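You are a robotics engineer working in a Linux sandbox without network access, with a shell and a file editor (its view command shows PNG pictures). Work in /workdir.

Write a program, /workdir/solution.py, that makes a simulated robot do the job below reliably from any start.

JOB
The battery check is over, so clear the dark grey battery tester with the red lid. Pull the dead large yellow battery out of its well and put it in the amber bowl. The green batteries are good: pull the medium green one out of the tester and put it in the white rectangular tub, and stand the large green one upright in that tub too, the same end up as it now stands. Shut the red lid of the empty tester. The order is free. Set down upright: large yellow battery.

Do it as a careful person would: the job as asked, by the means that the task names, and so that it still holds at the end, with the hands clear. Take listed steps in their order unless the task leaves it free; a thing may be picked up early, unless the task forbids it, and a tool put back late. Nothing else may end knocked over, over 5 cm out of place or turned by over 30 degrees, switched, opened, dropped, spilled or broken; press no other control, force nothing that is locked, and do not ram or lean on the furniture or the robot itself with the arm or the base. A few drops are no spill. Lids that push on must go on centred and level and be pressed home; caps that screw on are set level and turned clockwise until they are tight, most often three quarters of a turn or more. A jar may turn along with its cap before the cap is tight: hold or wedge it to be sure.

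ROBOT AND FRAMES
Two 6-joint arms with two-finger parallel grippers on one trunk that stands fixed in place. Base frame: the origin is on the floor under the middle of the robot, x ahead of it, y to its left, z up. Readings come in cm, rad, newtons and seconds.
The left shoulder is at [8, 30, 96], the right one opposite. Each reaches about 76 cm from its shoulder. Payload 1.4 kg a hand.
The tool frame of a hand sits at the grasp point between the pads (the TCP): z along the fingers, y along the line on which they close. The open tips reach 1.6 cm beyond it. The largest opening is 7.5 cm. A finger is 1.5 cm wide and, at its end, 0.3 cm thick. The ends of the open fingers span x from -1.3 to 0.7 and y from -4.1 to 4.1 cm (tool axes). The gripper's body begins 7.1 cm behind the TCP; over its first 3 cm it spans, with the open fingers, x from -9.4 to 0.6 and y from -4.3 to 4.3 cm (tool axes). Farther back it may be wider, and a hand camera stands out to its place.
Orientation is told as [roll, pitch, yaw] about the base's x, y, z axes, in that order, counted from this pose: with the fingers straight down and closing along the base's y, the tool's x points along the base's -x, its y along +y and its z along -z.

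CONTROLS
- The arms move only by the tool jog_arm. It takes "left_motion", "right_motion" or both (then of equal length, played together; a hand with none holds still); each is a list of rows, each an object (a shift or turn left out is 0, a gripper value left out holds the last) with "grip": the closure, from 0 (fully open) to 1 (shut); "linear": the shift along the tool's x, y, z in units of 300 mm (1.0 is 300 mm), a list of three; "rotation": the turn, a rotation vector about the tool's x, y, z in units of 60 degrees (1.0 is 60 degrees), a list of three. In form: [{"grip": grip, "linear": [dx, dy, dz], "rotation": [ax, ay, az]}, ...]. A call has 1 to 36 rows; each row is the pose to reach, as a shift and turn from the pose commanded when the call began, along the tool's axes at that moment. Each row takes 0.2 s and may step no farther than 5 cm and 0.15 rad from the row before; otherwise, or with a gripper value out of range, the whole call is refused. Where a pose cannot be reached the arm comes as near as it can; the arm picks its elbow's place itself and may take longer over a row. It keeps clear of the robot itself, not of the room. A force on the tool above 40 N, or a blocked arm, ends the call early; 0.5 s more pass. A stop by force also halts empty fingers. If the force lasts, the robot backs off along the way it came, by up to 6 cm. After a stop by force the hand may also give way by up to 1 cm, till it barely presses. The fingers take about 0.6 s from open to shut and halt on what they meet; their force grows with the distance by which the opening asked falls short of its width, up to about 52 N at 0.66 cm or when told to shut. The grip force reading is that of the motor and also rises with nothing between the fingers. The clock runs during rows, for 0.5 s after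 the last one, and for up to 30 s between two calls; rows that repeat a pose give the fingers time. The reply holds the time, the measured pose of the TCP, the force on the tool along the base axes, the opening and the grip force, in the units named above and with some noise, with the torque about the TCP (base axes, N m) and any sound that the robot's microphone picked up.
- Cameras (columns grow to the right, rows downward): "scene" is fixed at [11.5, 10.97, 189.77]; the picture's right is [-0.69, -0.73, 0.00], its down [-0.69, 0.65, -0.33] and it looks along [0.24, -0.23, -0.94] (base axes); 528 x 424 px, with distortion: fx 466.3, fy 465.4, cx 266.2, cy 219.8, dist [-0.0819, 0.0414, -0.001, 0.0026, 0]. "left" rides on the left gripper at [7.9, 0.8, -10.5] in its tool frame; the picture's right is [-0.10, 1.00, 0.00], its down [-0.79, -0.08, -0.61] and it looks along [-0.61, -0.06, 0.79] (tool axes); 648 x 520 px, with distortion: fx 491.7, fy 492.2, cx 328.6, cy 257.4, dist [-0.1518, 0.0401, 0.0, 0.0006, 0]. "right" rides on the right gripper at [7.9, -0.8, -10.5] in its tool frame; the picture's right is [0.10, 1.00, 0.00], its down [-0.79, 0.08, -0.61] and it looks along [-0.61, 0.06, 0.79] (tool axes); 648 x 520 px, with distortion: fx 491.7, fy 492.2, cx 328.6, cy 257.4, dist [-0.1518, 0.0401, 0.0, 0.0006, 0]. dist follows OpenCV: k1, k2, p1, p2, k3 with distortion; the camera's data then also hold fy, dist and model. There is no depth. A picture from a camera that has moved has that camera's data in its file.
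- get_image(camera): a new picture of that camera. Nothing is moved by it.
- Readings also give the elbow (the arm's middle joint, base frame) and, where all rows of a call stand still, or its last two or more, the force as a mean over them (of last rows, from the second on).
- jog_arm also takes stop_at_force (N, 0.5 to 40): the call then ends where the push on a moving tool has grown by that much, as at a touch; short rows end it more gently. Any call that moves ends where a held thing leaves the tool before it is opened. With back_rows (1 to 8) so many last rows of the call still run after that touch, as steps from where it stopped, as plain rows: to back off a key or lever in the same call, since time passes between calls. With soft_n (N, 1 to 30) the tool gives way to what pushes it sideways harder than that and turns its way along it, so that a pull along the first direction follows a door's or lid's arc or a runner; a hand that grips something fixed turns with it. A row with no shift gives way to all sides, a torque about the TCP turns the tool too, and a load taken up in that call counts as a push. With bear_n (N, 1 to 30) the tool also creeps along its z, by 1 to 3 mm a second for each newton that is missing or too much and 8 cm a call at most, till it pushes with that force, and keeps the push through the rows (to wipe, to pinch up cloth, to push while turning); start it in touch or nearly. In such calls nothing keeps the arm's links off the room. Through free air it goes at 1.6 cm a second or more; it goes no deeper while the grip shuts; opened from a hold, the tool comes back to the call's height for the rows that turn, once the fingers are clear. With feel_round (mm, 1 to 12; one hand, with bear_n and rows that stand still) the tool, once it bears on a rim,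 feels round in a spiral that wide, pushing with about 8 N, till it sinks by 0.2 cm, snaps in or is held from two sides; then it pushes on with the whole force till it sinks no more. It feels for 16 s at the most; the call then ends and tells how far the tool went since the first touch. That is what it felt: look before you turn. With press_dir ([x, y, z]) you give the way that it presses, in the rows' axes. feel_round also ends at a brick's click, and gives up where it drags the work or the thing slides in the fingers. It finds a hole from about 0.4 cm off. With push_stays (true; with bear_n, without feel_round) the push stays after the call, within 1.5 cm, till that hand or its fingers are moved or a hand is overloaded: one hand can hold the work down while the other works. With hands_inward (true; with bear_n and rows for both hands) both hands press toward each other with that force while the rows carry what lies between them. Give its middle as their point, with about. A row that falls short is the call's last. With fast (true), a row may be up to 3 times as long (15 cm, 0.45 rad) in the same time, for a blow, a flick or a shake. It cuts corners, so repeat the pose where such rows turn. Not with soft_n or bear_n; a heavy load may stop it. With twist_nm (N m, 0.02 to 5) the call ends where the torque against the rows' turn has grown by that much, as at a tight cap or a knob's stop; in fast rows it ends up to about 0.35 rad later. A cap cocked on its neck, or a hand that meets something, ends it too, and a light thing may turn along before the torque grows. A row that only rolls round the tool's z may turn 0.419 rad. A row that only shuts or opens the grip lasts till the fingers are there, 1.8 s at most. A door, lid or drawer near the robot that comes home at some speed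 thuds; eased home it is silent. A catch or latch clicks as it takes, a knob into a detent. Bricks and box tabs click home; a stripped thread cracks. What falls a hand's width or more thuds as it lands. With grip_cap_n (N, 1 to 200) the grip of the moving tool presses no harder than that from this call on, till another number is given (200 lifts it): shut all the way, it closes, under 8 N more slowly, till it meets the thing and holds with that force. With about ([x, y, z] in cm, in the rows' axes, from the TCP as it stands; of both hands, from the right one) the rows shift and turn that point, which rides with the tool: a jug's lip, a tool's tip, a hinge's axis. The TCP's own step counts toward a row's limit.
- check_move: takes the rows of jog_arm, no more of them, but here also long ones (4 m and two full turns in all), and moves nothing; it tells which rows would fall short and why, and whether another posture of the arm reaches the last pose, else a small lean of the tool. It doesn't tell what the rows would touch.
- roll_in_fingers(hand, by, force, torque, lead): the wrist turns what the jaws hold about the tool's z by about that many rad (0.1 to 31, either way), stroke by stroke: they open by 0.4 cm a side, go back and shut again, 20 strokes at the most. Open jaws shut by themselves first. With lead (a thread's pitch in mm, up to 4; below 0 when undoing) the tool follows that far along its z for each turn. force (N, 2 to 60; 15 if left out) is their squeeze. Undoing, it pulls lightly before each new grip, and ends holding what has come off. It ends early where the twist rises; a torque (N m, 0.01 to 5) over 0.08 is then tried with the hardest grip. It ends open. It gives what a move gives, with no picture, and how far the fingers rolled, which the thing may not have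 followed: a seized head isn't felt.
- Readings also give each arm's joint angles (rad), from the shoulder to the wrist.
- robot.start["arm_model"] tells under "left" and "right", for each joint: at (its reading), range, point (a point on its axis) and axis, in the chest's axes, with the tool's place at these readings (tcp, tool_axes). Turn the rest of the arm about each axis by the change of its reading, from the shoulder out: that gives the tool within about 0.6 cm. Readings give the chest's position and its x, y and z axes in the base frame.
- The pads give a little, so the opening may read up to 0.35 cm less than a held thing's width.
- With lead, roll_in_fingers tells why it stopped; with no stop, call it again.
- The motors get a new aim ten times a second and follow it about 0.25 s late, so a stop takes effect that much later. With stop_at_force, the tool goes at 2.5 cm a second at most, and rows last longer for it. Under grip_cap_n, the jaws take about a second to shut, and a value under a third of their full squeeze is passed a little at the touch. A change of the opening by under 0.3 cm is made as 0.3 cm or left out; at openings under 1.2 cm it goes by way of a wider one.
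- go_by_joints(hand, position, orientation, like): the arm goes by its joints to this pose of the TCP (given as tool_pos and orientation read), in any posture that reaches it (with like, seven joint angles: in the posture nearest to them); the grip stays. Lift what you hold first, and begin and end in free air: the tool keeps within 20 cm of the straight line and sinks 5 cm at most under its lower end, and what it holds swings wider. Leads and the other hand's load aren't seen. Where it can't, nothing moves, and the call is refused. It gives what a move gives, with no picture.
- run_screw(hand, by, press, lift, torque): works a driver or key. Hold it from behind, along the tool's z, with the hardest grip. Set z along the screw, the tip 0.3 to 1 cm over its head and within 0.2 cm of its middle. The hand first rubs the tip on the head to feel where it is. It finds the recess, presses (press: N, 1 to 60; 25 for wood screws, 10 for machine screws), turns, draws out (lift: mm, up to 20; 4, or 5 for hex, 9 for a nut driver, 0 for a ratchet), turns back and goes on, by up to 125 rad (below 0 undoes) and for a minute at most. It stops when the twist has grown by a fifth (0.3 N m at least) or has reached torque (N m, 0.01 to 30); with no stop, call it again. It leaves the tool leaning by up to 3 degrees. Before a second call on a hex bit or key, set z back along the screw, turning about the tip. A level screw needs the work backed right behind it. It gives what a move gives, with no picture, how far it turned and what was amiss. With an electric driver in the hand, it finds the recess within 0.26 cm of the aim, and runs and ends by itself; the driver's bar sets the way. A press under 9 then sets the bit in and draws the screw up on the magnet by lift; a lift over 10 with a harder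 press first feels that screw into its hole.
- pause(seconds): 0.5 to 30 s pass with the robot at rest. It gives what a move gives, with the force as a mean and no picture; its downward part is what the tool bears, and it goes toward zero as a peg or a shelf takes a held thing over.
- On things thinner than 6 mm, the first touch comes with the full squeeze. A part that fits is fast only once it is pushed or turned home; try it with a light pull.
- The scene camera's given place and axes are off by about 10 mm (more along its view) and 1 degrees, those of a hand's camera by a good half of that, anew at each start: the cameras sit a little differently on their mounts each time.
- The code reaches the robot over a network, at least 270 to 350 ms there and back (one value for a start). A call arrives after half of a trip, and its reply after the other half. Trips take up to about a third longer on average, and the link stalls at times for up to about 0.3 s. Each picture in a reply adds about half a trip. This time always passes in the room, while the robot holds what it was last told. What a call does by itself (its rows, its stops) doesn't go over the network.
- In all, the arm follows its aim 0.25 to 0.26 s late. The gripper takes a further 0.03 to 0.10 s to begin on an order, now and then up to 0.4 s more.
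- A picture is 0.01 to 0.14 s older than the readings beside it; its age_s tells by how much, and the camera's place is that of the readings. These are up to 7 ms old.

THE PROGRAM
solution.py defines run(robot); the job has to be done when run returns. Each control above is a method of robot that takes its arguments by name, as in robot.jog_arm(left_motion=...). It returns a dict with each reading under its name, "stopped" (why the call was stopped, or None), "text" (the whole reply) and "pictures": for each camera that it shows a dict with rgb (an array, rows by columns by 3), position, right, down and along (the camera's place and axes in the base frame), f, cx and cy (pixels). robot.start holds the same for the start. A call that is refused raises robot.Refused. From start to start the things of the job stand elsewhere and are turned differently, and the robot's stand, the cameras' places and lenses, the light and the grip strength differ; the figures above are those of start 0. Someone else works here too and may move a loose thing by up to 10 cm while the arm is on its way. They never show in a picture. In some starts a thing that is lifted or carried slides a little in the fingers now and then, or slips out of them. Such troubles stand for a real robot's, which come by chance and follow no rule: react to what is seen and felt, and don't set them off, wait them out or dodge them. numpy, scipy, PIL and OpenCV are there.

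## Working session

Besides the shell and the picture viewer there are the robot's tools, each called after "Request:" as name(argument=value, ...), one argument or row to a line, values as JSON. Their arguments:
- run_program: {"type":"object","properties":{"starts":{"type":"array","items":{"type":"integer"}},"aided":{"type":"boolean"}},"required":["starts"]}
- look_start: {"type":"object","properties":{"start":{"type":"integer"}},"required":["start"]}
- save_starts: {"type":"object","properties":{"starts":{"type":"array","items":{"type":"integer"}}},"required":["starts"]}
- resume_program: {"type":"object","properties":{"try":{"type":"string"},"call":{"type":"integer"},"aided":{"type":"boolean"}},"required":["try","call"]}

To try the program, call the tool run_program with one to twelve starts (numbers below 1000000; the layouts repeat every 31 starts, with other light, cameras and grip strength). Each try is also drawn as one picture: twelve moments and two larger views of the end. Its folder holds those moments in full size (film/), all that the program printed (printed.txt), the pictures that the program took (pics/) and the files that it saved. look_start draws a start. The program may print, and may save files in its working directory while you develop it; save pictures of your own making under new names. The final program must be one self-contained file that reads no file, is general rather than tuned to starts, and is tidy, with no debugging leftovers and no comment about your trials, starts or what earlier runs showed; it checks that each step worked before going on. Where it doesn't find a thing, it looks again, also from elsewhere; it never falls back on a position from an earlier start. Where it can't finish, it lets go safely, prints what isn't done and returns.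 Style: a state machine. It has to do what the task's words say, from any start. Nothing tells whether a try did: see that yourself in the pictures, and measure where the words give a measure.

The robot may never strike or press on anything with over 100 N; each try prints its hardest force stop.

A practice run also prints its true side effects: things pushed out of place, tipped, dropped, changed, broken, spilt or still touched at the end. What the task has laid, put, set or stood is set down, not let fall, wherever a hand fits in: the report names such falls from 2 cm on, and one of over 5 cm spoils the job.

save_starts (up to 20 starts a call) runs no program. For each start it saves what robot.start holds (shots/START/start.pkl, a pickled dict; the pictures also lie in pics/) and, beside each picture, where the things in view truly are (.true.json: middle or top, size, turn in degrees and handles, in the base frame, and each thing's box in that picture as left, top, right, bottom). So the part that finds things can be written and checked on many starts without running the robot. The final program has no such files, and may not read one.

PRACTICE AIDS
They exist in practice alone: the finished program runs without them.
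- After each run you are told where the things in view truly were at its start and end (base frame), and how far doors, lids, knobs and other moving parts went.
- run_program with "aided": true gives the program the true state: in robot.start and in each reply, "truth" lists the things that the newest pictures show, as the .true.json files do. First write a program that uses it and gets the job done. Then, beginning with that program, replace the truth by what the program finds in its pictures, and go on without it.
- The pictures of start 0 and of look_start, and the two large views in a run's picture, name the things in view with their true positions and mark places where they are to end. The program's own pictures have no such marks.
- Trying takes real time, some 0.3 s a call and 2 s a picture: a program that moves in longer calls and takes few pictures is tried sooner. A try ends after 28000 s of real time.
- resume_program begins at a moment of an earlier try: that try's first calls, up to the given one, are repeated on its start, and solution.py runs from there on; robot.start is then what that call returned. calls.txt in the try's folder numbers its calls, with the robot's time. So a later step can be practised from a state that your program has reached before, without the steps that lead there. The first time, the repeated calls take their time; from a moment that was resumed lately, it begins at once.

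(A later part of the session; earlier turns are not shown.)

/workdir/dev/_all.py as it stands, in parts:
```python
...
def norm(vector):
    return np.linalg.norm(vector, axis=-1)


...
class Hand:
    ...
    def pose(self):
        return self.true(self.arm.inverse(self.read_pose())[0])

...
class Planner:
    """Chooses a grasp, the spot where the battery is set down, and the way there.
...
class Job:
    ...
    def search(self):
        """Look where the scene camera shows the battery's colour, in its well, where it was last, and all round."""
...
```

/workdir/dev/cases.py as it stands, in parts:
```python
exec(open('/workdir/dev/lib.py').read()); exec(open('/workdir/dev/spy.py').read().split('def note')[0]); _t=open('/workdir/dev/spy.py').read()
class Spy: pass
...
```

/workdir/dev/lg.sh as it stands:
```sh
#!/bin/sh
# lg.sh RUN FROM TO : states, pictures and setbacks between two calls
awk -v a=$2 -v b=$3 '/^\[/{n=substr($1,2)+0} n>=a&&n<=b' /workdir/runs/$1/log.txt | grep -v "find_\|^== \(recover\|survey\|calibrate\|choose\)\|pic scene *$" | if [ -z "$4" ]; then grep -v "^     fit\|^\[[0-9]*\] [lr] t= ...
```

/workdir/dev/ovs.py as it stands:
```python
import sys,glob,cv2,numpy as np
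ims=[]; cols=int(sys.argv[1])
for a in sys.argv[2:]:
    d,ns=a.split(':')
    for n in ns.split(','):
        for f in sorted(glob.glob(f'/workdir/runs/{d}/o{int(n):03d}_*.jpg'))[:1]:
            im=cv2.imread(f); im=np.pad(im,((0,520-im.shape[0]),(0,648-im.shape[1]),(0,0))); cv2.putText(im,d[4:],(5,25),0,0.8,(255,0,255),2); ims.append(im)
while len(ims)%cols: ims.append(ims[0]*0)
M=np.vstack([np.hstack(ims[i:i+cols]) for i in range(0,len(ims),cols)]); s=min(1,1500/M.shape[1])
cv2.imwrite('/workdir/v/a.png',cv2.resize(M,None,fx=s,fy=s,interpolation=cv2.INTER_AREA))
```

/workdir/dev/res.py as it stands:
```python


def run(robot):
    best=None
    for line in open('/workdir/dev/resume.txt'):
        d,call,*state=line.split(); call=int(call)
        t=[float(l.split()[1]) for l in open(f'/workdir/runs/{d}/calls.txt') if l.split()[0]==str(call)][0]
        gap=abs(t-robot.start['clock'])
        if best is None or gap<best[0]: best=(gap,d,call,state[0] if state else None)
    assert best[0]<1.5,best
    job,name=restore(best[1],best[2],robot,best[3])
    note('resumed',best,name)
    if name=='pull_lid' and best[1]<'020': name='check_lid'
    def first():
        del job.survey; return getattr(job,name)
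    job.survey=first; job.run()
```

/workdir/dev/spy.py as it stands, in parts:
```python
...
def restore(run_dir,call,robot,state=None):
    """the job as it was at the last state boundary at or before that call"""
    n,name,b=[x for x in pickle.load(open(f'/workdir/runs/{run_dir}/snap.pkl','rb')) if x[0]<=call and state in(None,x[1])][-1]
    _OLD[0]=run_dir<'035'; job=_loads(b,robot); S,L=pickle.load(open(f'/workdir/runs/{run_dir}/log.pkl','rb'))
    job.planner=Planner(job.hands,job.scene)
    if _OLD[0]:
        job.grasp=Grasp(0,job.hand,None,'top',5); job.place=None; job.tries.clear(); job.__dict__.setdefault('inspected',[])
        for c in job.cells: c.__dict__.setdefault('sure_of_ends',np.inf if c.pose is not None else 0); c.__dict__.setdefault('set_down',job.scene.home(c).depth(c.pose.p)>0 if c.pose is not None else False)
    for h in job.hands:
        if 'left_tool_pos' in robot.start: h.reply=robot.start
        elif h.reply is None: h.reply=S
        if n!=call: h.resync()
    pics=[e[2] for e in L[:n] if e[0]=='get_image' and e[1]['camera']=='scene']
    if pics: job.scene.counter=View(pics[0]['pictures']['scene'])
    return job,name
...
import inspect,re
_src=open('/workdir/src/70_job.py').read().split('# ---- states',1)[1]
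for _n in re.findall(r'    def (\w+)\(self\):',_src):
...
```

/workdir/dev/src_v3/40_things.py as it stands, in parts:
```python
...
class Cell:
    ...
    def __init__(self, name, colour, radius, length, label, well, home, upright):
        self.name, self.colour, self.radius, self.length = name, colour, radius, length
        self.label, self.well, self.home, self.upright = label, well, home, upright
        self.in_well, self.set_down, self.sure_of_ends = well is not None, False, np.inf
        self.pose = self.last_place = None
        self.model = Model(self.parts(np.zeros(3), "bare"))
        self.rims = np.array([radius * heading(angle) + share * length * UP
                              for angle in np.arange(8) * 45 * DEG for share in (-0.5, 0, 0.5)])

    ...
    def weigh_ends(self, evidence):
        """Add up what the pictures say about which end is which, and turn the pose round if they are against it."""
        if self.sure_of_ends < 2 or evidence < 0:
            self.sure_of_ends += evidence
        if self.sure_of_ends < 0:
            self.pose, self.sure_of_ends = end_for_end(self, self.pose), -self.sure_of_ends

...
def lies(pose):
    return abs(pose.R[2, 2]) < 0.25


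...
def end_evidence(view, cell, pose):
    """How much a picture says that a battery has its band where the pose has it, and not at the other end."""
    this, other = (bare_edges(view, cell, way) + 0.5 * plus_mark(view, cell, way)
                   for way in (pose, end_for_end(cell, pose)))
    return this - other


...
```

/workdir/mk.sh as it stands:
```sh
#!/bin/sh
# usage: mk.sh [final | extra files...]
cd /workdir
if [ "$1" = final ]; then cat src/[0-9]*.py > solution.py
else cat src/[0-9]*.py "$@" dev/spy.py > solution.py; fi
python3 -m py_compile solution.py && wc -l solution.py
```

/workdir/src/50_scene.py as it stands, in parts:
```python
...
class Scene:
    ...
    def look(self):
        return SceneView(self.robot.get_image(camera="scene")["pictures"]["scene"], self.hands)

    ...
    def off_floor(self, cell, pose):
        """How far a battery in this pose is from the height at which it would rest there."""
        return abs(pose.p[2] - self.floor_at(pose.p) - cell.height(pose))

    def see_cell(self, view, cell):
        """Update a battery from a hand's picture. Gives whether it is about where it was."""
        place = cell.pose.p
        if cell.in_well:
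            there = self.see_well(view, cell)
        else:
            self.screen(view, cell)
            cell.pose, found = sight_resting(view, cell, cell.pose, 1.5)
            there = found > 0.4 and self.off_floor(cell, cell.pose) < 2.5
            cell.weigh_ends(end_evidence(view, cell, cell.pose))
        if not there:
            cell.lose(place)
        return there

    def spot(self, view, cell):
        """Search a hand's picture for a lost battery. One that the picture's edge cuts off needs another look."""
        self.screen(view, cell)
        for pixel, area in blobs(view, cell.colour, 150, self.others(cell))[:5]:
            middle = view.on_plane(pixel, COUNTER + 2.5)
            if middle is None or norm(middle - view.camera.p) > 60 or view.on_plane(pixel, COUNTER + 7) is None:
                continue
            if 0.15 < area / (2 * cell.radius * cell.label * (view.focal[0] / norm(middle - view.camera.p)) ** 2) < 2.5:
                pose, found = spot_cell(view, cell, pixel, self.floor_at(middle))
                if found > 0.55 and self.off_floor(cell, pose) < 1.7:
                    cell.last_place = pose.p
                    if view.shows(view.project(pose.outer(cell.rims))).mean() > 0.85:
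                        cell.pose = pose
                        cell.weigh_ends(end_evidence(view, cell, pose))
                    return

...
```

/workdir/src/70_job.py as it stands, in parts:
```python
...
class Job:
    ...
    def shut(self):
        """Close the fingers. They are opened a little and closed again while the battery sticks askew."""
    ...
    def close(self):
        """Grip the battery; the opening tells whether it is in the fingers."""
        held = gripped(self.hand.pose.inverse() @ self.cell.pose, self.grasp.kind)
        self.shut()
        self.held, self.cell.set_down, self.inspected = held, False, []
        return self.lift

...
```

Request:
resume_program(
  try="032_start3",
  call=216,
  aided=true,
)

```text
start 3: the program ran to its end; ended at 677 s after 161 calls; force stops 0; side effects: d cell1 was dropped, not set down; large battery was let fall 6 cm into its place; picture: runs/039_start3/film.png
truly, at the start (base frame, cm): large battery middle [67.0, 18.4, 95.6], turned -90.0 degrees; amber bowl middle [60.0, 37.0, 93.6], turned 85.0 degrees; medium battery middle [67.0, 14.2, 96.2], turned -90.0 degrees; battery tub middle [60.8, -12.8, 93.4], turned -81.0 degrees; large battery middle [54.0, 11.7, 94.4], turned -51.0 degrees; battery tester lid middle [70.4, 15.0, 101.3], turned to 100.0 degrees (shut 0.0, open 100.0); battery tester middle [66.2, 15.0, 95.0], turned -90.0 degrees; led candle middle [75.6, -12.7, 99.3], turned 60.0 degrees; led candle middle [74.1, 52.4, 99.4], turned 10.0 degrees; bunch of bananas middle [77.8, -37.6, 107.7], turned -90.0 degrees; banana stand middle [80.2, -35.8, 106.5], turned -90.0 degrees
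truly, at the end (base frame, cm): large battery middle [60.3, 36.3, 95.0], turned -58.0 degrees; amber bowl middle [60.0, 37.0, 93.6], turned 85.0 degrees; medium battery middle [61.7, -16.7, 94.3], turned -122.0 degrees; battery tub middle [60.7, -14.0, 93.4], turned -82.0 degrees; large battery middle [60.4, -9.1, 94.8], turned -71.0 degrees; battery tester lid middle [67.8, 14.6, 99.2], turned to -0.0 degrees (shut 0.0, open 100.0); headlamp switch middle [61.7, -54.0, 98.2], slid to -0.0 (shut 0.0, open 0.2); headlamp head middle [61.0, -53.9, 95.0], turned to 0.0 degrees (shut 0.0, open 60.0); tail cap middle [60.5, -70.7, 107.2], turned -160.0 degrees; headlamp middle [65.4, -54.4, 95.8], turned -96.0 degrees; short flashlight switch middle [59.9, -68.9, 95.8], slid to -0.0 (shut 0.0, open 0.2)
truly, parts that move: battery tester lid turns from 0 (shut) to 100 (open) degrees: 100 at the start, -0 to 100 on the way, -0 at the end; two-way radio talk key slides from 0 (shut) to 2 (open) mm: -0 at the start, -0 to -0 on the way, -0 at the end; two-way radio power knob turns from 0 (shut) to 240 (open) degrees: 0 at the start, 0 to 0 on the way, 0 at the end; tap lever turns from 0 (shut) to 35 (open) degrees: 0 at the start, 0 to 0 on the way, 0 at the end; headlamp head turns from 0 (shut) to 60 (open) degrees: 0 at the start, 0 to 0 on the way, 0 at the end; headlamp switch slides from 0 (shut) to 2 (open) mm: -0 at the start, -0 to -0 on the way, -0 at the end; short flashlight switch slides from 0 (shut) to 2 (open) mm: -0 at the start, -0 to -0 on the way, -0 at the end; two-way radio weather key slides from 0 (shut) to 2 (open) mm: -0 at the start, -0 to -0 on the way, -0 at the end
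The job is done.
```

Request:
resume_program(
  try="032_start0",
  call=103,
  aided=true,
)

```text
start 0: the program ran to its end; ended at 632 s after 191 calls; force stops 0; side effects: medium battery was let fall 5 cm into its place; picture: runs/040_start0/film.png
truly, at the start (base frame, cm): large battery middle [52.0, -6.6, 95.6], turned -90.0 degrees; amber bowl middle [51.6, 9.9, 93.6], turned -72.0 degrees; medium battery middle [52.0, -10.8, 96.2], turned -90.0 degrees; battery tub middle [44.2, -32.2, 93.4], turned -9.0 degrees; large battery middle [39.8, -19.0, 94.4], turned 147.0 degrees; battery tester lid middle [55.4, -10.0, 101.3], turned to 100.0 degrees (shut 0.0, open 100.0); led candle middle [59.1, 27.4, 99.4], turned 10.0 degrees; bunch of bananas middle [62.6, 46.3, 108.7], turned -90.0 degrees; led candle middle [60.6, -37.7, 99.3], turned 60.0 degrees; banana stand middle [65.1, 45.7, 106.5], turned -90.0 degrees; headlamp switch middle [46.7, -79.0, 98.2], slid to -0.0 (shut 0.0, open 0.2); headlamp head middle [46.0, -78.9, 95.0], turned to 0.0 degrees (shut 0.0, open 60.0); bunch of bananas middle [62.8, -62.6, 107.7], turned -90.0 degrees; headlamp middle [50.4, -79.4, 95.8], turned -96.0 degrees
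truly, at the end (base frame, cm): large battery middle [52.5, 10.5, 95.0], turned -56.0 degrees; amber bowl middle [51.6, 9.9, 93.6], turned -72.0 degrees; medium battery middle [49.5, -32.7, 93.1], turned 20.0 degrees; battery tub middle [45.2, -31.8, 93.4], turned -8.0 degrees; large battery middle [41.7, -31.5, 94.8], turned -13.0 degrees; battery tester lid middle [52.3, -10.2, 99.2], turned to -0.0 degrees (shut 0.0, open 100.0); led candle middle [60.6, -37.7, 99.3], turned 60.0 degrees; led candle middle [59.1, 27.4, 99.4], turned 10.0 degrees; banana stand middle [65.1, 45.7, 106.5], turned -90.0 degrees; bunch of bananas middle [62.8, -62.6, 107.7], turned -90.0 degrees; headlamp switch middle [46.7, -79.0, 98.2], slid to -0.0 (shut 0.0, open 0.2); headlamp head middle [46.0, -78.9, 95.0], turned to 0.0 degrees (shut 0.0, open 60.0); battery tester middle [50.8, -10.3, 95.0], turned -88.0 degrees
truly, parts that move: battery tester lid turns from 0 (shut) to 100 (open) degrees: 100 at the start, -0 to 100 on the way, -0 at the end; headlamp switch slides from 0 (shut) to 2 (open) mm: -0 at the start, -0 to -0 on the way, -0 at the end; headlamp head turns from 0 (shut) to 60 (open) degrees: 0 at the start, 0 to 0 on the way, 0 at the end; tap lever turns from 0 (shut) to 35 (open) degrees: 0 at the start, 0 to 0 on the way, 0 at the end; boombox tuning knob turns from 0 (shut) to 300 (open) degrees: 0 at the start, 0 to 0 on the way, 0 at the end; two-way radio seven key slides from 0 (shut) to 1 (open) mm: -0 at the start, -0 to -0 on the way, -0 at the end; two-way radio four key slides from 0 (shut) to 1 (open) mm: -0 at the start, -0 to -0 on the way, -0 at the end; two-way radio one key slides from 0 (shut) to 1 (open) mm: -0 at the start, -0 to -0 on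 the way, -0 at the end
reach: the large green battery has moved
The job is done.
```

```bash
cd /workdir; dev/lg.sh 037_start5 40 110 | grep "== aim\|== lower\|large\[\|!!" | cut -c1-170; echo; dev/lg.sh 038_start13 0 120 | grep "== aim\|== lower\|large\[\|!!\|== search\|== exam" | cut -c1-170;  echo; dev/lg.sh 040_start0 0 140 | grep "== aim\|== lower\|!!" | cut -c1-170
```

```text
!! SETBACK carry the right arm stopped: stopped in row 10 (right hand): the held thing left the tool; 
== aim large green neck o5.3 right t 56 tilt 38 yaw -20 slope -15 skew 11 at [50.79 -0.32 93.34] up [-0.62  0.78  0.03]
== lower large green place [ 60.38 -19.53  91.8 ] axis [-0. -0.  1.] c0.8 True held [ 1.76 -0.06  2.08] [-0.81  0.02 -0.59]
== aim large yellow top o4.0 left t 60 tilt 60 yaw -9 slope 0 skew 0 at [67.64  8.69 95.65] up [0. 0. 1.]
== lower large yellow place [55.25 30.5  92.1 ] axis [0. 0. 1.] c0.0 True held [1.49 0.03 1.35] [-0.86  0.01 -0.51]

[3] pic scene bowl[58.9, 18.9, 93.6] large[54.2, -27.4, 94.7]t46 large[66.9, -11.7, 95.6] lid[70.3, -15.1, 101.3]a100.0 medium[62.2, -34.9, 94.3] tub[59.8, -38.5, 93.4]
== search large yellow 
== aim large green neck o4.9 right t 66 tilt 25 yaw 5 slope 14 skew 1 at [ 53.68 -25.92  94.53] up [ 0.53 -0.51  0.67]
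[22] pic right large[54.0, -27.4, 97.6]t47
!! SETBACK carry the right arm stopped: stopped in row 4 (right hand): the held thing left the tool; 
[29] pic scene large[56.6, -26.7, 94.4] medium[62.4, -35.0, 94.3] tub[60.3, -38.7, 93.4]
== search large green 
== examine large green 
== aim large green top o4.0 right t 30 tilt 30 yaw -25 slope 0 skew 0 at [ 57.06 -25.75  94.41] up [0. 0. 1.]
[51] pic right large[56.5, -26.7, 95.1]t1
[54] pic right large[58.6, -42.2, 100.9]t9
== lower large green place [ 57.75 -40.96  91.8 ] axis [ 0. -0.  1.] c0.9 True held [ 1.48 -0.    3.2 ] [-0.49  0.01 -0.87]
[69] pic right large[58.2, -42.0, 94.8]
== aim large yellow top o4.0 right t 58 tilt 58 yaw 8 slope 0 skew 0 at [ 67.05 -10.21  95.65] up [0. 0. 1.]
[87] pic right large[66.9, -11.7, 98.6]t1 lid[70.1, -15.2, 101.3]a100.0 tester[65.8, -15.3, 95.0]
[90] pic right large[52.1, -0.1, 100.0]t1
== lower large yellow place [51.37  1.11 91.4 ] axis [-0. -0.  1.] c3.3 False held [1.1  0.03 1.02] [-0.85 -0.03 -0.53]
[101] pic right large[52.5, -0.2, 94.4]
== aim large yellow top o5.8 left t 45 tilt 45 yaw -32 slope 0 skew 0 at [52.26  1.61 94.43] up [0. 0. 1.]
[116] pic left large[52.5, -0.2, 96.9]t1
[120] pic left large[59.2, 18.4, 101.2]t1

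== aim large green ends o7.5 right t 90 tilt 30 yaw 93 slope 3 skew 87 at [ 40.56 -28.17  93.53] up [0.99 0.1  0.03]
!! SETBACK reach the large green has moved
== aim large green side o4.2 right t -65 tilt 32 yaw 43 slope 18 skew 5 at [ 38.9  -28.61  93.13] up [-0.99 -0.11  0.  ]
== lower large green place [ 37.78 -10.21  91.4 ] axis [ 0.23 -0.97  0.02] c12.3 False held [0.04 0.   1.56] [ 0.89  0.01 -0.45]
== aim large green neck o4.8 right t 62 tilt 30 yaw 121 slope -9 skew 0 at [ 38.45 -10.2   93.35] up [ 0.26 -0.96 -0.02]
== lower large green place [ 40.79 -32.19  91.8 ] axis [ 0. -0.  1.] c1.0 True held [ 1.04 -0.    1.83] [-0.87 -0.01 -0.49]
== aim medium green ends o7.5 right t -177 tilt 10 yaw 2 slope -10 skew 81 at [ 50.43 -28.66  93.09] up [0.99 0.13 0.02]
== lower medium green place [ 48.71 -33.31  91.8 ] axis [ 0.34 -0.94  0.07] c0.7 True held [-0.67  0.05  2.05] [-0.01 -0.98  0.18]
== aim large yellow top o4.0 right t 52 tilt 52 yaw 6 slope 0 skew 0 at [52.86 -6.74 95.65] up [0. 0. 1.]
```

```bash
cd /workdir; grep "^\[15[4-8]\]" runs/030_start13/log.txt | cut -c1-100; awk '$2>=362 && $2<=378' runs/030_start13/calls.txt; dev/lg.sh 038_start13 40 56 all | grep -v "route\|end_ev" | cut -c1-150
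```

```text
[154] r t=365 n=3 read=[66.94 -5.73 99.95] F=[-3.8 -2.  -3.5] w=5.83 gf=0.2  
[155] r t=367 n=8 read=[ 63.79  -6.74 105.05] F=[8.3 3.3 2.1] w=5.83 gf=0.1  
[156] r t=369 n=5 read=[ 60.92  -7.92 106.43] F=[7.1 2.6 3.6] w=7.5 gf=0.1  
[157] r t=374 n=22 read=[ 26.45 -45.19 108.72] F=[ 1.3 -0.1  0.6] w=7.5 gf=0.0  
[158] pic scene large[66.3, -6.3, 94.4]t180
196 362.8 s jog_arm
197 364.6 s jog_arm
198 367.1 s jog_arm
199 368.9 s jog_arm
200 374.2 s jog_arm
201 374.5 s get_image
202 376.3 s get_image
[40] r t=376 n=1 read=[ 53.79 -25.25  96.2 ] F=[-3.3 -1.  -0.3] w=4.08 gf=0.0  
[41] r t=378 n=1 read=[ 53.79 -25.29  96.21] F=[-1.2 -0.4  0.7] w=4.08 gf=0.0  
[42] r t=379 n=1 read=[ 53.63 -25.24  95.97] F=[1.4 0.5 1.1] w=4.08 gf=0.1  
[43] r t=380 n=1 read=[ 53.62 -25.23  95.98] F=[-0.3 -0.5 -0.4] w=4.08 gf=0.0  
[44] pic right 
     fit [ 56.13 -25.56  94.39] up=[ 0.   -0.01  1.  ] f=0.74 tool [-2.47 -0.03  3.07]
[45] r t=383 n=7 read=[ 56.28 -26.57  96.01] F=[-8.6 -1.4 -2.5] w=4.08 gf=0.0  
[46] r t=384 n=1 read=[ 56.54 -26.65  96.01] F=[-4.5  0.4 -1.5] w=4.08 gf=0.0  
== close large green 
[47] r t=385 n=3 read=[ 56.6  -26.66  96.04] F=[4.8 1.  2.9] w=3.23 gf=55.0  
== lift large green 
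[48] r t=388 n=7 read=[ 56.37 -26.7   98.42] F=[-12.1  -1.4  -5.9] w=3.2 gf=55.3  
[49] r t=389 n=1 read=[ 56.58 -26.63  98.66] F=[4.5 0.5 0.6] w=3.2 gf=55.3  
[50] r t=390 n=1 read=[ 56.69 -26.66  98.76] F=[ 0.7 -0.1 -0.8] w=3.2 gf=54.9  
[51] pic right large[56.5, -26.7, 95.1]t1
     fit [ 56.07 -25.48  95.11] up=[0.01 0.01 1.  ] f=0.55 tool [ 1.5  -0.02  3.18]
== carry large green 
[53] r t=395 n=12 read=[ 58.07 -42.25 104.52] F=[-1.9  1.4 -1.6] w=3.2 gf=54.9  
[54] pic right large[58.6, -42.2, 100.9]t9
     fit [ 58.07 -41.13 100.89] up=[-0.15  0.04  0.99] f=0.66 tool [ 1.48 -0.    3.2 ]
== lower large green place [ 57.75 -40.96  91.8 ] axis [ 0. -0.  1.] c0.9 True held [ 1.48 -0.    3.2 ] [-0.49  0.01 -0.87]
[56] r t=398 n=5 read=[ 58.33 -42.25 100.37] F=[-11.6   2.9  -5.7] w=3.2 gf=55.1  
```

```bash
cd /workdir; python3 - <<'E'
import re,glob
for f in sorted(glob.glob('runs/0[1-4]*/log.txt')):
    if f<'runs/017': continue
    T=open(f).read(); out=[]
    for m in re.finditer(r'== close (\w+ \w+).*?(?=== (?:release|recover|hang|tip))',T,re.S):
        seg=m.group(0)
        tools=[[float(x) for x in t.split()] for t in re.findall(r'tool \[([^\]]*)\]',seg)]
        lost='left the tool' in seg; staged='staged' in seg
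        d=[f"{t[0]:.1f},{t[2]:.1f}" for t in tools]
        big=len(tools)>1 and max(abs(tools[-1][0]-tools[0][0]),abs(tools[-1][2]-tools[0][2]))>0.6
        deep=any(t[2]>2.3 for t in tools)
        if lost or big or deep:
            st=re.search(r'SETBACK (\w+).*?row (\d+)',seg)
            out.append(f"{m.group(1).split()[0][0]}{m.group(1).split()[1][0]}[{' '.join(d)}]{'LOST '+st.group(1)+st.group(2) if lost and st else ''}")
    if out: print(f.split('/')[1],' '.join(out))
E
```

```text
018_start5 lg[0.9,1.4 1.3,2.1]
019_start10 lg[]LOST lift1 ly[1.2,1.1]LOST carry9
019_start13 lg[-0.7,1.6]LOST carry8
030_start13 ly[1.1,1.0]LOST carry4 ly[]LOST lift7
035_start0 lg[-0.1,0.8 0.0,0.7 0.0,0.7 0.8,1.1 0.0,1.4 0.1,0.1]
035_start3 lg[-0.1,1.6 0.2,1.9 0.7,1.7 -0.9,1.5 0.5,-0.1 0.1,1.6 1.0,1.3 0.6,1.9 0.7,1.0 2.0,1.6] lg[1.2,2.3 1.2,2.3]
036_start4 lg[-0.1,0.8 -1.0,0.8 0.5,-0.1 -1.2,0.9 0.3,0.8 0.1,1.0 0.5,1.2 0.5,1.0 -1.1,0.4 1.3,1.4]
036_start6 lg[-0.1,0.3 -0.3,2.3 -0.5,0.5 -0.3,1.9 0.1,0.2]LOST carry6 lg[-0.9,-0.1 -0.4,-0.6 0.6,1.1 -1.1,0.5 0.5,0.2 0.2,0.5 0.2,0.5 0.2,0.5 -0.2,1.6 1.6,1.8] lg[]LOST lift1 lg[0.9,2.8]LOST carry4 ly[-0.1,0.9 -0.7,1.1 0.3,2.0 -0.7,0.8 -0.1,-0.1 -0.1,0.9 -0.3,0.6 0.2,1.9 0.2,-1.1 1.8,0.3]
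037_start5 lg[0.9,1.2]LOST carry10
038_start13 lg[1.4,1.4]LOST carry4 lg[1.5,3.2 1.5,3.2]
```

```bash
cd /workdir; python3 - <<'E'
s=open('/workdir/dev/res.py').read()
s=s.replace("best=(gap,d,call,state[0] if state else None)","best=(gap,d,int(state[1]) if len(state)>1 else call,state[0] if state else None)")
open('/workdir/dev/res.py','w').write(s)
E
printf '030_start13 200 survey 157\n' > dev/resume.txt; ./mk.sh dev/res.py
```

```text
2064 solution.py
```

Request:
resume_program(
  try="030_start13",
  call=200,
  aided=true,
)

```text
start 13: the program ran to its end; ended at 703 s after 160 calls; force stops 0; side effects: none; picture: runs/041_start13/film.png
truly, at the start (base frame, cm): large battery middle [67.0, -11.6, 95.6], turned -90.0 degrees; amber bowl middle [58.9, 18.9, 93.6], turned 4.0 degrees; medium battery middle [67.0, -15.8, 96.2], turned -90.0 degrees; battery tub middle [59.3, -38.1, 93.4], turned 66.0 degrees; large battery middle [48.0, -21.0, 94.4], turned -35.0 degrees; battery tester lid middle [70.4, -15.0, 101.3], turned to 100.0 degrees (shut 0.0, open 100.0); battery tester middle [66.2, -15.0, 95.0], turned -90.0 degrees; petroleum jelly tub middle [50.4, 60.3, 96.1], turned -88.0 degrees; led candle middle [74.1, 22.4, 99.4], turned 10.0 degrees; led candle middle [75.6, -42.7, 99.3], turned 60.0 degrees; bunch of bananas middle [77.6, 41.3, 108.7], turned -90.0 degrees; banana stand middle [80.1, 40.7, 106.5], turned -90.0 degrees
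truly, at the end (base frame, cm): large battery middle [59.7, 18.3, 95.0], turned -80.0 degrees; amber bowl middle [58.9, 18.9, 93.6], turned 4.0 degrees; medium battery middle [62.2, -34.9, 94.3], turned -101.0 degrees; battery tub middle [59.8, -38.5, 93.4], turned 63.0 degrees; large battery middle [58.9, -42.2, 94.8], turned -15.0 degrees; battery tester lid middle [67.2, -15.2, 99.2], turned to -0.0 degrees (shut 0.0, open 100.0); petroleum jelly tub middle [50.4, 60.3, 96.1], turned -88.0 degrees
truly, parts that move: battery tester lid turns from 0 (shut) to 100 (open) degrees: 100 at the start, -0 to 100 on the way, -0 at the end; tap lever turns from 0 (shut) to 35 (open) degrees: 0 at the start, 0 to 0 on the way, 0 at the end; two-way radio weather key slides from 0 (shut) to 2 (open) mm: -0 at the start, -0 to -0 on the way, -0 at the end; two-way radio talk key slides from 0 (shut) to 2 (open) mm: -0 at the start, -0 to -0 on the way, -0 at the end; headlamp head turns from 0 (shut) to 60 (open) degrees: 0 at the start, 0 to 0 on the way, 0 at the end; two-way radio power knob turns from 0 (shut) to 240 (open) degrees: 0 at the start, 0 to 0 on the way, 0 at the end; two-way radio one key slides from 0 (shut) to 1 (open) mm: -0 at the start, -0 to -0 on the way, -0 at the end; two-way radio four key slides from 0 (shut) to 1 (open) mm: -0 at the start, -0 to -0 on the way, -0 at the end
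reach: the large yellow battery has moved
reach: the large yellow battery has moved
The job is done.
```

```bash
cd /workdir; dev/lg.sh 041_start13 0 260 | grep "== aim\|== lower\|large\[\|!!\|== search\|== exam\|end_ev" | awk '/end_ev/{printf "%s ",$2; next} {print}' | cut -c1-170 | head -50
```

```text
[2] pic scene bowl[58.9, 18.9, 93.6] large[54.2, -27.4, 94.7]t46 large[56.6, -0.1, 93.1]t90 lid[70.0, -15.1, 101.3]a100.0 medium[62.2, -34.9, 94.3] tub[59.8, -38.5, 93.4]
== search large yellow 
-0.54 == examine large yellow 
0.72 == aim large green neck o4.9 right t 66 tilt 25 yaw 5 slope 14 skew 1 at [ 53.68 -25.92  94.53] up [ 0.53 -0.51  0.67]
0.26 0.2 [20] pic right large[54.3, -27.4, 97.7]t46
[24] pic right large[58.3, -42.0, 100.2]t1
== lower large green place [ 57.75 -40.85  91.8 ] axis [-0.  0.  1.] c1.8 True held [1.29 0.01 1.26] [-0.9   0.   -0.44]
[36] pic right large[58.9, -42.2, 94.8]
0.42 == aim large yellow side o4.9 left t 137 tilt 48 yaw -2 slope -4 skew 1 at [56.54  2.18 93.13] up [1.   0.04 0.02]
0.34 0.25 !! SETBACK reach the large yellow has moved
== search large yellow 
0.71 == aim large yellow side o5.0 left t 129 tilt 41 yaw -14 slope -16 skew 3 at [56.29  1.76 93.09] up [1.   0.03 0.01]
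0.5 0.76 !! SETBACK reach the large yellow has moved
== search large yellow 
0.72 == aim large yellow side o5.5 left t 135 tilt 46 yaw -15 slope -2 skew 14 at [56.34  1.88 93.14] up [1.   0.01 0.01]
0.68 0.57 [80] pic left large[56.6, -0.1, 95.6]t90
[85] pic left large[51.7, 4.8, 99.5]t96
== lower large yellow place [51.52  7.18 91.4 ] axis [-0.49 -0.87 -0.1 ] c14.7 False held [-0.07  0.    0.81] [-0.71  0.    0.7 ]
[96] pic left large[51.7, 5.0, 93.0]t90
0.76 == aim large yellow neck o5.3 left t 58 tilt 36 yaw 32 slope 10 skew 11 at [51.58  6.74 92.98] up [-0.52 -0.85 -0.  ]
0.68 0.71 [110] pic left large[52.4, 5.0, 95.9]t90
[115] pic left large[59.1, 18.4, 100.7]t2
== lower large yellow place [59.  21.  92.1] axis [0. 0. 1.] c0.3 True held [1.83 0.11 1.93] [-0.8  -0.03 -0.59]
[131] pic left large[59.7, 18.3, 95.0]
0.88 0.43 0.84 0.8 
```

```bash
cd /workdir; dev/lg.sh 041_start13 37 76 all | grep "pic\|fit\|SETB" | cut -c1-120 | head -30; python3 dev/ovs.py 3 041_start13:$(dev/lg.sh 041_start13 37 76 all | grep "pic left" | sed 's/^\[\([0-9]*\)\].*/\1/' | tr '\n' ',' | sed 's/,$//')
```

```text
[40] pic left 
     fit [56.07  2.14 92.93] up=[1.   0.05 0.  ] f=0.57 
[44] pic left 
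     fit [56.08  2.35 92.9 ] up=[ 1.    0.05 -0.  ] f=0.35 
!! SETBACK reach the large yellow has moved
[51] pic left 
     fit [57.99  1.6  93.98] up=[-0.01  0.    1.  ] f=0.18 
     fit [56.6   2.25 94.26] up=[ 0.01  0.01 -1.  ] f=0.22 
     fit [56.29  1.76 93.09] up=[1.   0.03 0.01] f=0.78 
     fit [56.29  1.76 93.09] up=[1.   0.03 0.01] f=0.78 
     fit [55.14  1.69 93.03] up=[-1.   -0.04 -0.02] f=0.77 
     fit [55.14  1.54 95.37] up=[-0.01 -0.83  0.56] f=0.39 
     fit [54.5   2.38 95.88] up=[-0.46 -0.24  0.85] f=0.18 
     fit [56.82  2.3  94.21] up=[-0.74  0.47  0.48] f=0.00 
[54] pic left 
     fit [56.13  2.06 93.02] up=[1.   0.04 0.01] f=0.63 
[59] pic left 
     fit [56.17  2.37 92.91] up=[1.   0.05 0.01] f=0.33 
!! SETBACK reach the large yellow has moved
[66] pic left 
     fit [56.64  0.66 93.6 ] up=[-0.    0.01  1.  ] f=0.22 
     fit [57.69  1.4  93.68] up=[ 0.01  0.01 -1.  ] f=0.26 
     fit [56.34  1.88 93.14] up=[1.   0.01 0.01] f=0.75 
     fit [55.13  1.84 93.12] up=[-1.   -0.03 -0.03] f=0.74 
     fit [56.34  1.89 93.15] up=[1.   0.03 0.02] f=0.72 
     fit [55.16  2.97 93.9 ] up=[-0.3  -0.79 -0.54] f=0.40 
     fit [55.36  3.18 94.44] up=[ 0.85 -0.23 -0.48] f=0.25 
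     fit [55.85  3.06 94.02] up=[-0.11  0.84  0.54] f=0.59 
[69] pic left 
     fit [56.29  2.18 92.98] up=[1.   0.04 0.01] f=0.58 
```

View /workdir/v/a.png

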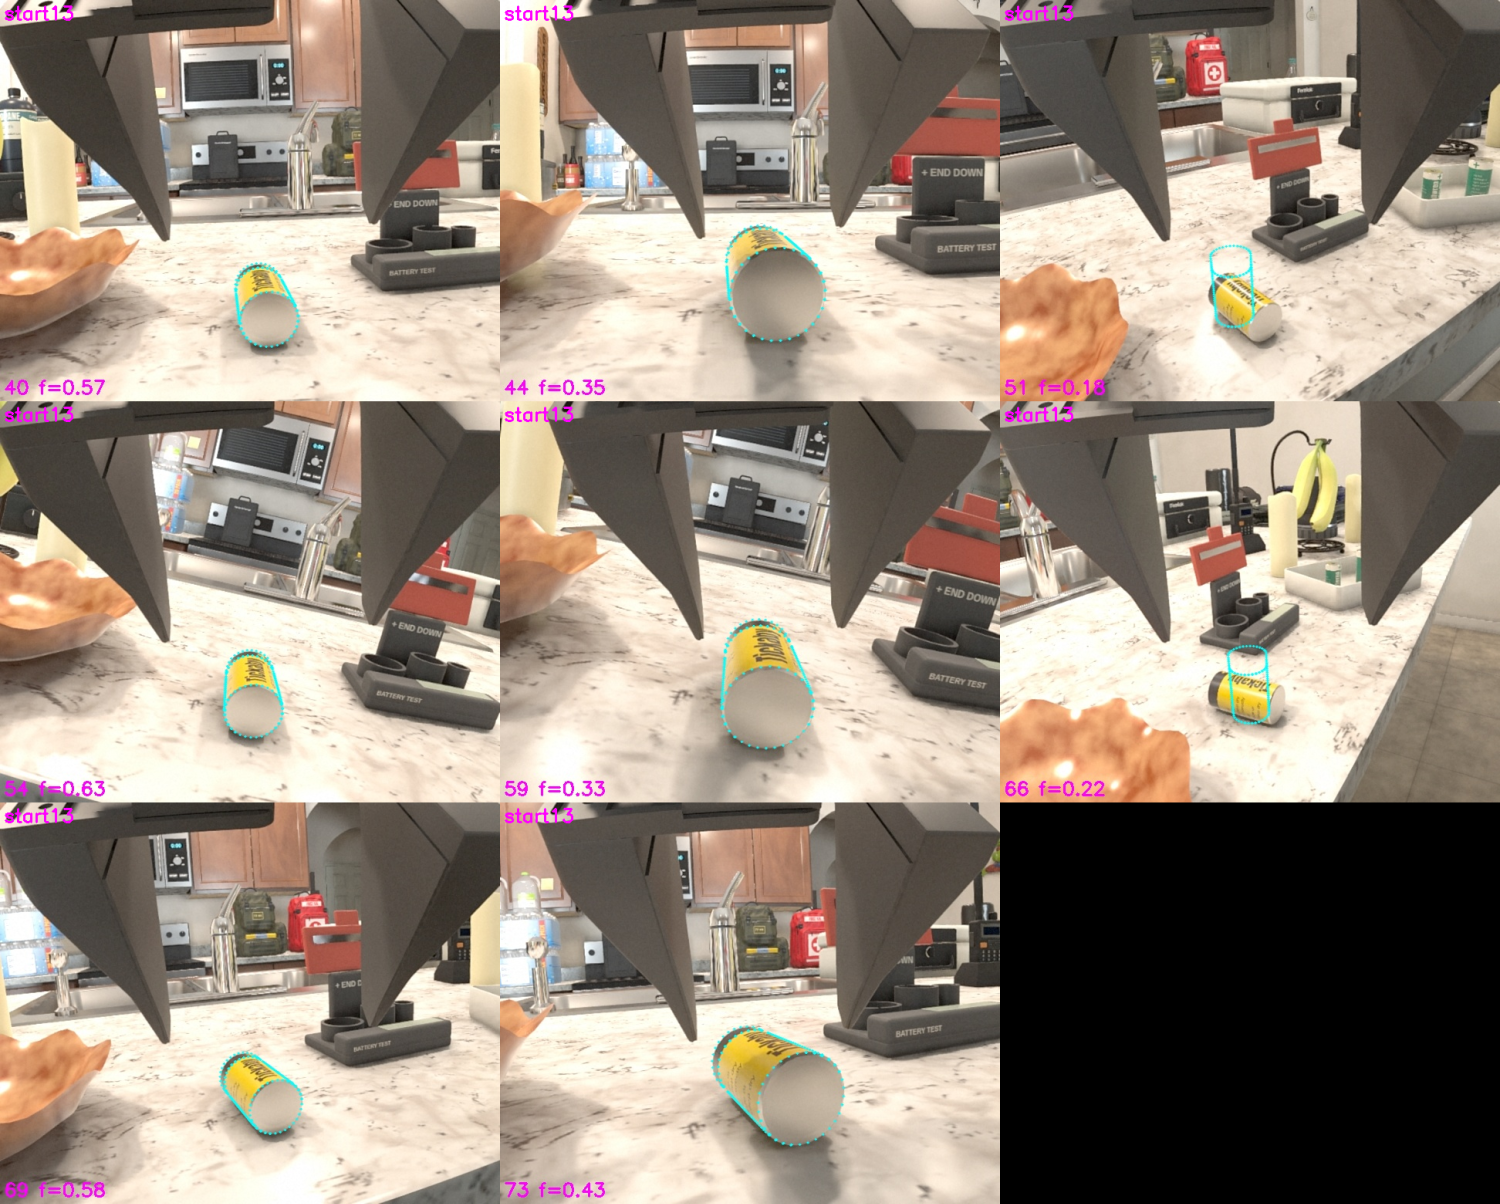

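```bash
cd /workdir; python3 - <<'E'
import sys; sys.path.insert(0,'/workdir/dev'); from ed import sub
sub('50_scene.py','''            there = found > 0.4 and self.off_floor(cell, cell.pose) < 2.5
''','''            lies_still = lies(cell.pose) and norm(cell.pose.p - place) < 0.7
            there = found > (0.25 if lies_still else 0.4) and self.off_floor(cell, cell.pose) < 2.5
''')
sub('50_scene.py','''        """Search a hand's picture for a lost battery. One that the picture's edge cuts off needs another look."""
''','''        """Search a hand's picture for a lost battery. One that the picture's edge cuts off needs another look.

        A battery that has not been handled yet still has its proper end up.
        """
''')
sub('50_scene.py','''                        cell.weigh_ends(end_evidence(view, cell, pose))
                    return''','''                        cell.weigh_ends(end_evidence(view, cell, pose) + (0 if cell.handled else 3 * pose.R[2, 2]))
                    return''')
sub('40_things.py','''        self.in_well, self.set_down, self.sure_of_ends = well is not None, False, np.inf
''','''        self.in_well, self.handled, self.set_down = well is not None, False, False
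        self.sure_of_ends = np.inf if self.in_well else 0
''')
sub('70_job.py','''        self.shut()
        self.held, self.cell.set_down''','''        self.cell.handled = True
        self.shut()
        self.held, self.cell.set_down''')
s=open('/workdir/dev/spy.py').read()
s=s.replace("    job.planner=Planner(job.hands,job.scene)\n    if _OLD","    job.planner=Planner(job.hands,job.scene)\n    for c in job.cells: c.__dict__.setdefault('handled',True)\n    if _OLD")
open('/workdir/dev/spy.py','w').write(s)
E
sed -i 's/^SEED=0/SEED=1/' dev/drop.py; ./mk.sh dev/drop.py
```

```text
2078 solution.py
```

Request:
run_program(
  starts=[8,9,16,17],
  aided=true,
)

```text
start 8: the program ran to its end; ended at 386 s after 217 calls; force stops 0; side effects: none; picture: runs/042_start8/film.png
truly, at the start (base frame, cm): large battery middle [67.0, 18.4, 95.6], turned -90.0 degrees; amber bowl middle [67.7, 34.8, 93.6], turned 109.0 degrees; medium battery middle [67.0, 14.2, 96.2], turned -90.0 degrees; battery tub middle [59.5, -5.4, 93.4], turned 92.0 degrees; large battery middle [48.2, 14.8, 94.4], turned 111.0 degrees; battery tester lid middle [70.4, 15.0, 101.3], turned to 100.0 degrees (shut 0.0, open 100.0); battery tester middle [66.2, 15.0, 95.0], turned -90.0 degrees; led candle middle [75.6, -12.7, 99.3], turned 60.0 degrees; led candle middle [74.1, 52.4, 99.4], turned 10.0 degrees
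truly, at the end (base frame, cm): large battery middle [67.1, 35.6, 95.0], turned -73.0 degrees; amber bowl middle [67.7, 34.8, 93.6], turned 109.0 degrees; medium battery middle [59.9, -9.6, 94.3], turned -88.0 degrees; battery tub middle [59.5, -5.4, 93.4], turned 92.0 degrees; large battery middle [60.2, -0.9, 94.8], turned 88.0 degrees; battery tester lid middle [68.1, 15.1, 99.2], turned to -0.0 degrees (shut 0.0, open 100.0); headlamp switch middle [61.7, -54.0, 98.2], slid to -0.0 (shut 0.0, open 0.2); headlamp head middle [61.0, -53.9, 95.0], turned to 0.0 degrees (shut 0.0, open 60.0); tail cap middle [60.5, -70.7, 107.2], turned -160.0 degrees; short flashlight switch middle [59.9, -68.9, 95.8], slid to -0.0 (shut 0.0, open 0.2); headlamp middle [65.4, -54.4, 95.8], turned -96.0 degrees; short flashlight middle [60.5, -70.7, 98.8], turned -160.0 degrees
truly, parts that move: battery tester lid turns from 0 (shut) to 100 (open) degrees: 100 at the start, -0 to 100 on the way, -0 at the end; two-way radio talk key slides from 0 (shut) to 2 (open) mm: -0 at the start, -0 to -0 on the way, -0 at the end; tap lever turns from 0 (shut) to 35 (open) degrees: 0 at the start, 0 to 0 on the way, 0 at the end; soap pump head slides from 0 (shut) to 14 (open) mm: -0 at the start, -0 to -0 on the way, -0 at the end; two-way radio weather key slides from 0 (shut) to 2 (open) mm: -0 at the start, -0 to -0 on the way, -0 at the end; two-way radio one key slides from 0 (shut) to 1 (open) mm: -0 at the start, -0 to -0 on the way, -0 at the end; two-way radio four key slides from 0 (shut) to 1 (open) mm: -0 at the start, -0 to -0 on the way, -0 at the end; two-way radio seven key slides from 0 (shut) to 1 (open) mm: -0 at the start, -0 to -0 on the way, -0 at the end
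carry: staged drop
carry: staged drop
The job is done.

start 9: the program ran to its end; ended at 526 s after 286 calls; force stops 0; side effects: d cell3 was dropped, not set down; large battery was let fall 5 cm into its place; picture: runs/042_start9/film.png
truly, at the start (base frame, cm): large battery middle [57.0, 8.4, 95.6], turned -90.0 degrees; amber bowl middle [44.1, 32.8, 93.6], turned 179.0 degrees; medium battery middle [57.0, 4.2, 96.2], turned -90.0 degrees; battery tub middle [47.3, -16.2, 93.4], turned 117.0 degrees; large battery middle [41.4, 9.5, 94.4], turned -101.0 degrees; battery tester lid middle [60.4, 5.0, 101.3], turned to 100.0 degrees (shut 0.0, open 100.0); led candle middle [65.6, -22.7, 99.3], turned 60.0 degrees; led candle middle [64.1, 42.4, 99.4], turned 10.0 degrees; battery tester middle [56.2, 5.0, 95.0], turned -90.0 degrees; banana stand middle [70.2, -45.8, 106.5], turned -90.0 degrees
truly, at the end (base frame, cm): large battery middle [44.7, 30.8, 95.0], turned -156.0 degrees; amber bowl middle [44.1, 32.8, 93.6], turned 179.0 degrees; medium battery middle [45.5, -13.0, 94.3], turned -137.0 degrees; battery tub middle [47.4, -16.1, 93.4], turned 117.0 degrees; large battery middle [48.5, -18.9, 94.8], turned 66.0 degrees; battery tester lid middle [57.4, 5.0, 99.2], turned to -0.0 degrees (shut 0.0, open 100.0); headlamp switch middle [51.7, -64.0, 98.2], slid to -0.0 (shut 0.0, open 0.2); headlamp head middle [51.0, -63.9, 95.0], turned to 0.0 degrees (shut 0.0, open 60.0); led candle middle [64.1, 42.4, 99.4], turned 10.0 degrees; headlamp middle [55.4, -64.4, 95.8], turned -96.0 degrees; bunch of bananas middle [67.8, -47.6, 107.7], turned -90.0 degrees; led candle middle [64.4, -63.5, 100.6], turned 110.0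 degrees; short flashlight switch middle [49.9, -78.9, 95.8], slid to -0.0 (shut 0.0, open 0.2); headlamp band middle [59.0, -70.7, 93.1], its own corners [[53.3, -68.0, 91.5], [54.1, -60.4, 91.5], [54.1, -60.4, 94.7], [53.3, -68.0, 94.7]], 18% lying open; led candle middle [65.6, -22.7, 99.3], turned 60.0 degrees; bunch of bananas middle [67.6, 61.3, 108.7], turned -90.0 degrees
truly, parts that move: battery tester lid turns from 0 (shut) to 100 (open) degrees: 100 at the start, -0 to 100 on the way, -0 at the end; two-way radio weather key slides from 0 (shut) to 2 (open) mm: -0 at the start, -0 to -0 on the way, -0 at the end; two-way radio talk key slides from 0 (shut) to 2 (open) mm: -0 at the start, -0 to -0 on the way, -0 at the end; two-way radio power knob turns from 0 (shut) to 240 (open) degrees: 0 at the start, 0 to 0 on the way, 0 at the end; two-way radio one key slides from 0 (shut) to 1 (open) mm: -0 at the start, -0 to -0 on the way, -0 at the end; two-way radio four key slides from 0 (shut) to 1 (open) mm: -0 at the start, -0 to -0 on the way, -0 at the end; two-way radio seven key slides from 0 (shut) to 1 (open) mm: -0 at the start, -0 to -0 on the way, -0 at the end; two-way radio two key slides from 0 (shut) to 1 (open) mm: -0 at the start, -0 to -0 on the way, -0 at the end
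carry: staged drop
carry: staged drop
The job is done.

start 16: the program ran to its end; ended at 539 s after 307 calls; force stops 0; side effects: tester was pushed out of place; d cell3 was dropped, not set down; large battery was let fall 6 cm into its place; picture: runs/042_start16/film.png
truly, at the start (base frame, cm): large battery middle [52.0, 13.4, 95.6], turned -90.0 degrees; amber bowl middle [49.4, 32.0, 93.6], turned -177.0 degrees; medium battery middle [52.0, 9.2, 96.2], turned -90.0 degrees; battery tub middle [38.6, -20.2, 93.4], turned 111.0 degrees; large battery middle [43.2, 9.0, 94.4], turned -85.0 degrees; battery tester lid middle [55.4, 10.0, 101.3], turned to 100.0 degrees (shut 0.0, open 100.0); battery tester middle [51.2, 10.0, 95.0], turned -90.0 degrees; led candle middle [59.1, 47.4, 99.4], turned 10.0 degrees; headlamp band middle [54.0, -65.7, 93.1], its own corners [[48.3, -63.0, 91.5], [49.1, -55.4, 91.5], [49.1, -55.4, 94.7], [48.3, -63.0, 94.7]], 18% lying open; bunch of bananas middle [62.8, -42.6, 107.7], turned -90.0 degrees; banana stand middle [65.2, -40.8, 106.5], turned -90.0 degrees
truly, at the end (base frame, cm): large battery middle [50.3, 30.7, 95.0], turned -96.0 degrees; amber bowl middle [49.4, 32.0, 93.6], turned -177.0 degrees; medium battery middle [38.0, -17.0, 94.3], turned -140.0 degrees; battery tub middle [38.6, -20.2, 93.4], turned 111.0 degrees; large battery middle [41.8, -23.3, 94.8], turned 9.0 degrees; battery tester lid middle [58.2, 8.8, 99.3], turned to 4.8 degrees (shut 0.0, open 100.0); headlamp switch middle [46.7, -59.0, 98.2], slid to -0.0 (shut 0.0, open 0.2); headlamp head middle [46.0, -58.9, 95.0], turned to 0.0 degrees (shut 0.0, open 60.0); headlamp middle [50.4, -59.4, 95.8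], turned -96.0 degrees; led candle middle [59.1, 47.4, 99.4], turned 10.0 degrees; bunch of bananas middle [62.8, -42.6, 107.7], turned -90.0 degrees; led candle middle [59.4, -58.5, 100.6], turned 110.0 degrees; short flashlight switch middle [44.9, -73.9, 95.8], slid to -0.0 (shut 0.0, open 0.2); headlamp band middle [54.0, -65.7, 93.1], its own corners [[48.3, -63.0, 91.5], [49.1, -55.4, 91.5], [49.1, -55.4, 94.7], [48.3, -63.0, 94.7]], 18% lying open; short flashlight middle [45.5, -75.7, 98.8], turned -160.0 degrees; banana stand middle [65.2, -40.8, 106.5], turned -90.0 degrees
truly, parts that move: battery tester lid turns from 0 (shut) to 100 (open) degrees: 100 at the start, 3.3 to 100 on the way, 4.8 at the end; two-way radio talk key slides from 0 (shut) to 2 (open) mm: -0 at the start, -0 to -0 on the way, -0 at the end; two-way radio weather key slides from 0 (shut) to 2 (open) mm: -0 at the start, -0 to -0 on the way, -0 at the end; two-way radio one key slides from 0 (shut) to 1 (open) mm: -0 at the start, -0 to -0 on the way, -0 at the end; two-way radio five key slides from 0 (shut) to 1 (open) mm: -0 at the start, -0 to -0 on the way, -0 at the end; two-way radio six key slides from 0 (shut) to 1 (open) mm: -0 at the start, -0 to -0 on the way, -0 at the end; two-way radio four key slides from 0 (shut) to 1 (open) mm: -0 at the start, -0 to -0 on the way, -0 at the end; two-way radio eight key slides from 0 (shut) to 1 (open) mm: -0 at the start, -0 to -0 on the way, -0 at the end
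carry: staged drop
carry: staged drop
Not done: the lid is not shut

start 17: the program ran to its end; ended at 480 s after 249 calls; force stops 0; side effects: none; picture: runs/042_start17/film.png
truly, at the start (base frame, cm): large battery middle [52.0, 3.4, 95.6], turned -90.0 degrees; amber bowl middle [38.9, 27.3, 93.6], turned -99.0 degrees; medium battery middle [52.0, -0.8, 96.2], turned -90.0 degrees; battery tub middle [42.0, -29.1, 93.4], turned 96.0 degrees; large battery middle [48.0, -13.2, 94.4], turned -109.0 degrees; battery tester lid middle [55.4, 0.0, 101.3], turned to 100.0 degrees (shut 0.0, open 100.0); led candle middle [59.1, 37.4, 99.4], turned 10.0 degrees; headlamp head middle [46.0, -68.9, 95.0], turned to 0.0 degrees (shut 0.0, open 60.0); battery tester middle [51.2, 0.0, 95.0], turned -90.0 degrees; bunch of bananas middle [62.8, -52.6, 107.7], turned -90.0 degrees; bunch of bananas middle [62.6, 56.3, 108.7], turned -90.0 degrees; led candle middle [60.6, -27.7, 99.3], turned 60.0 degrees; banana stand middle [65.2, -50.8, 106.5], turned -90.0 degrees; banana stand middle [65.1, 55.7, 106.5], turned -90.0 degrees
truly, at the end (base frame, cm): large battery middle [39.5, 25.9, 95.0], turned 128.0 degrees; amber bowl middle [38.9, 27.3, 93.6], turned -99.0 degrees; medium battery middle [40.8, -31.0, 94.3], turned -120.0 degrees; battery tub middle [40.0, -35.2, 93.4], turned 96.0 degrees; large battery middle [41.5, -38.8, 94.8], turned -152.0 degrees; battery tester lid middle [53.6, -0.3, 99.2], turned to 0.0 degrees (shut 0.0, open 100.0); led candle middle [59.1, 37.4, 99.4], turned 10.0 degrees; headlamp switch middle [46.7, -69.0, 98.2], slid to -0.0 (shut 0.0, open 0.2); headlamp head middle [46.0, -68.9, 95.0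], turned to 0.0 degrees (shut 0.0, open 60.0); bunch of bananas middle [62.6, 56.3, 108.7], turned -90.0 degrees; led candle middle [60.6, -27.7, 99.3], turned 60.0 degrees; bunch of bananas middle [62.8, -52.6, 107.7], turned -90.0 degrees; headlamp middle [50.4, -69.4, 95.8], turned -96.0 degrees; banana stand middle [65.2, -50.8, 106.5], turned -90.0 degrees; banana stand middle [65.1, 55.7, 106.5], turned -90.0 degrees; led candle middle [59.4, -68.5, 100.6], turned 110.0 degrees
truly, parts that move: battery tester lid turns from 0 (shut) to 100 (open) degrees: 100 at the start, -0 to 100 on the way, 0 at the end; headlamp head turns from 0 (shut) to 60 (open) degrees: 0 at the start, 0 to 0 on the way, 0 at the end; two-way radio talk key slides from 0 (shut) to 2 (open) mm: -0 at the start, -0 to -0 on the way, -0 at the end; headlamp switch slides from 0 (shut) to 2 (open) mm: -0 at the start, -0 to -0 on the way, -0 at the end; two-way radio four key slides from 0 (shut) to 1 (open) mm: -0 at the start, -0 to -0 on the way, -0 at the end; two-way radio one key slides from 0 (shut) to 1 (open) mm: -0 at the start, -0 to -0 on the way, -0 at the end; two-way radio seven key slides from 0 (shut) to 1 (open) mm: -0 at the start, -0 to -0 on the way, -0 at the end; two-way radio weather key slides from 0 (shut) to 2 (open) mm: -0 at the start, -0 to -0 on the way, -0 at the end
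carry: staged drop
carry: staged drop
The job is done.
```

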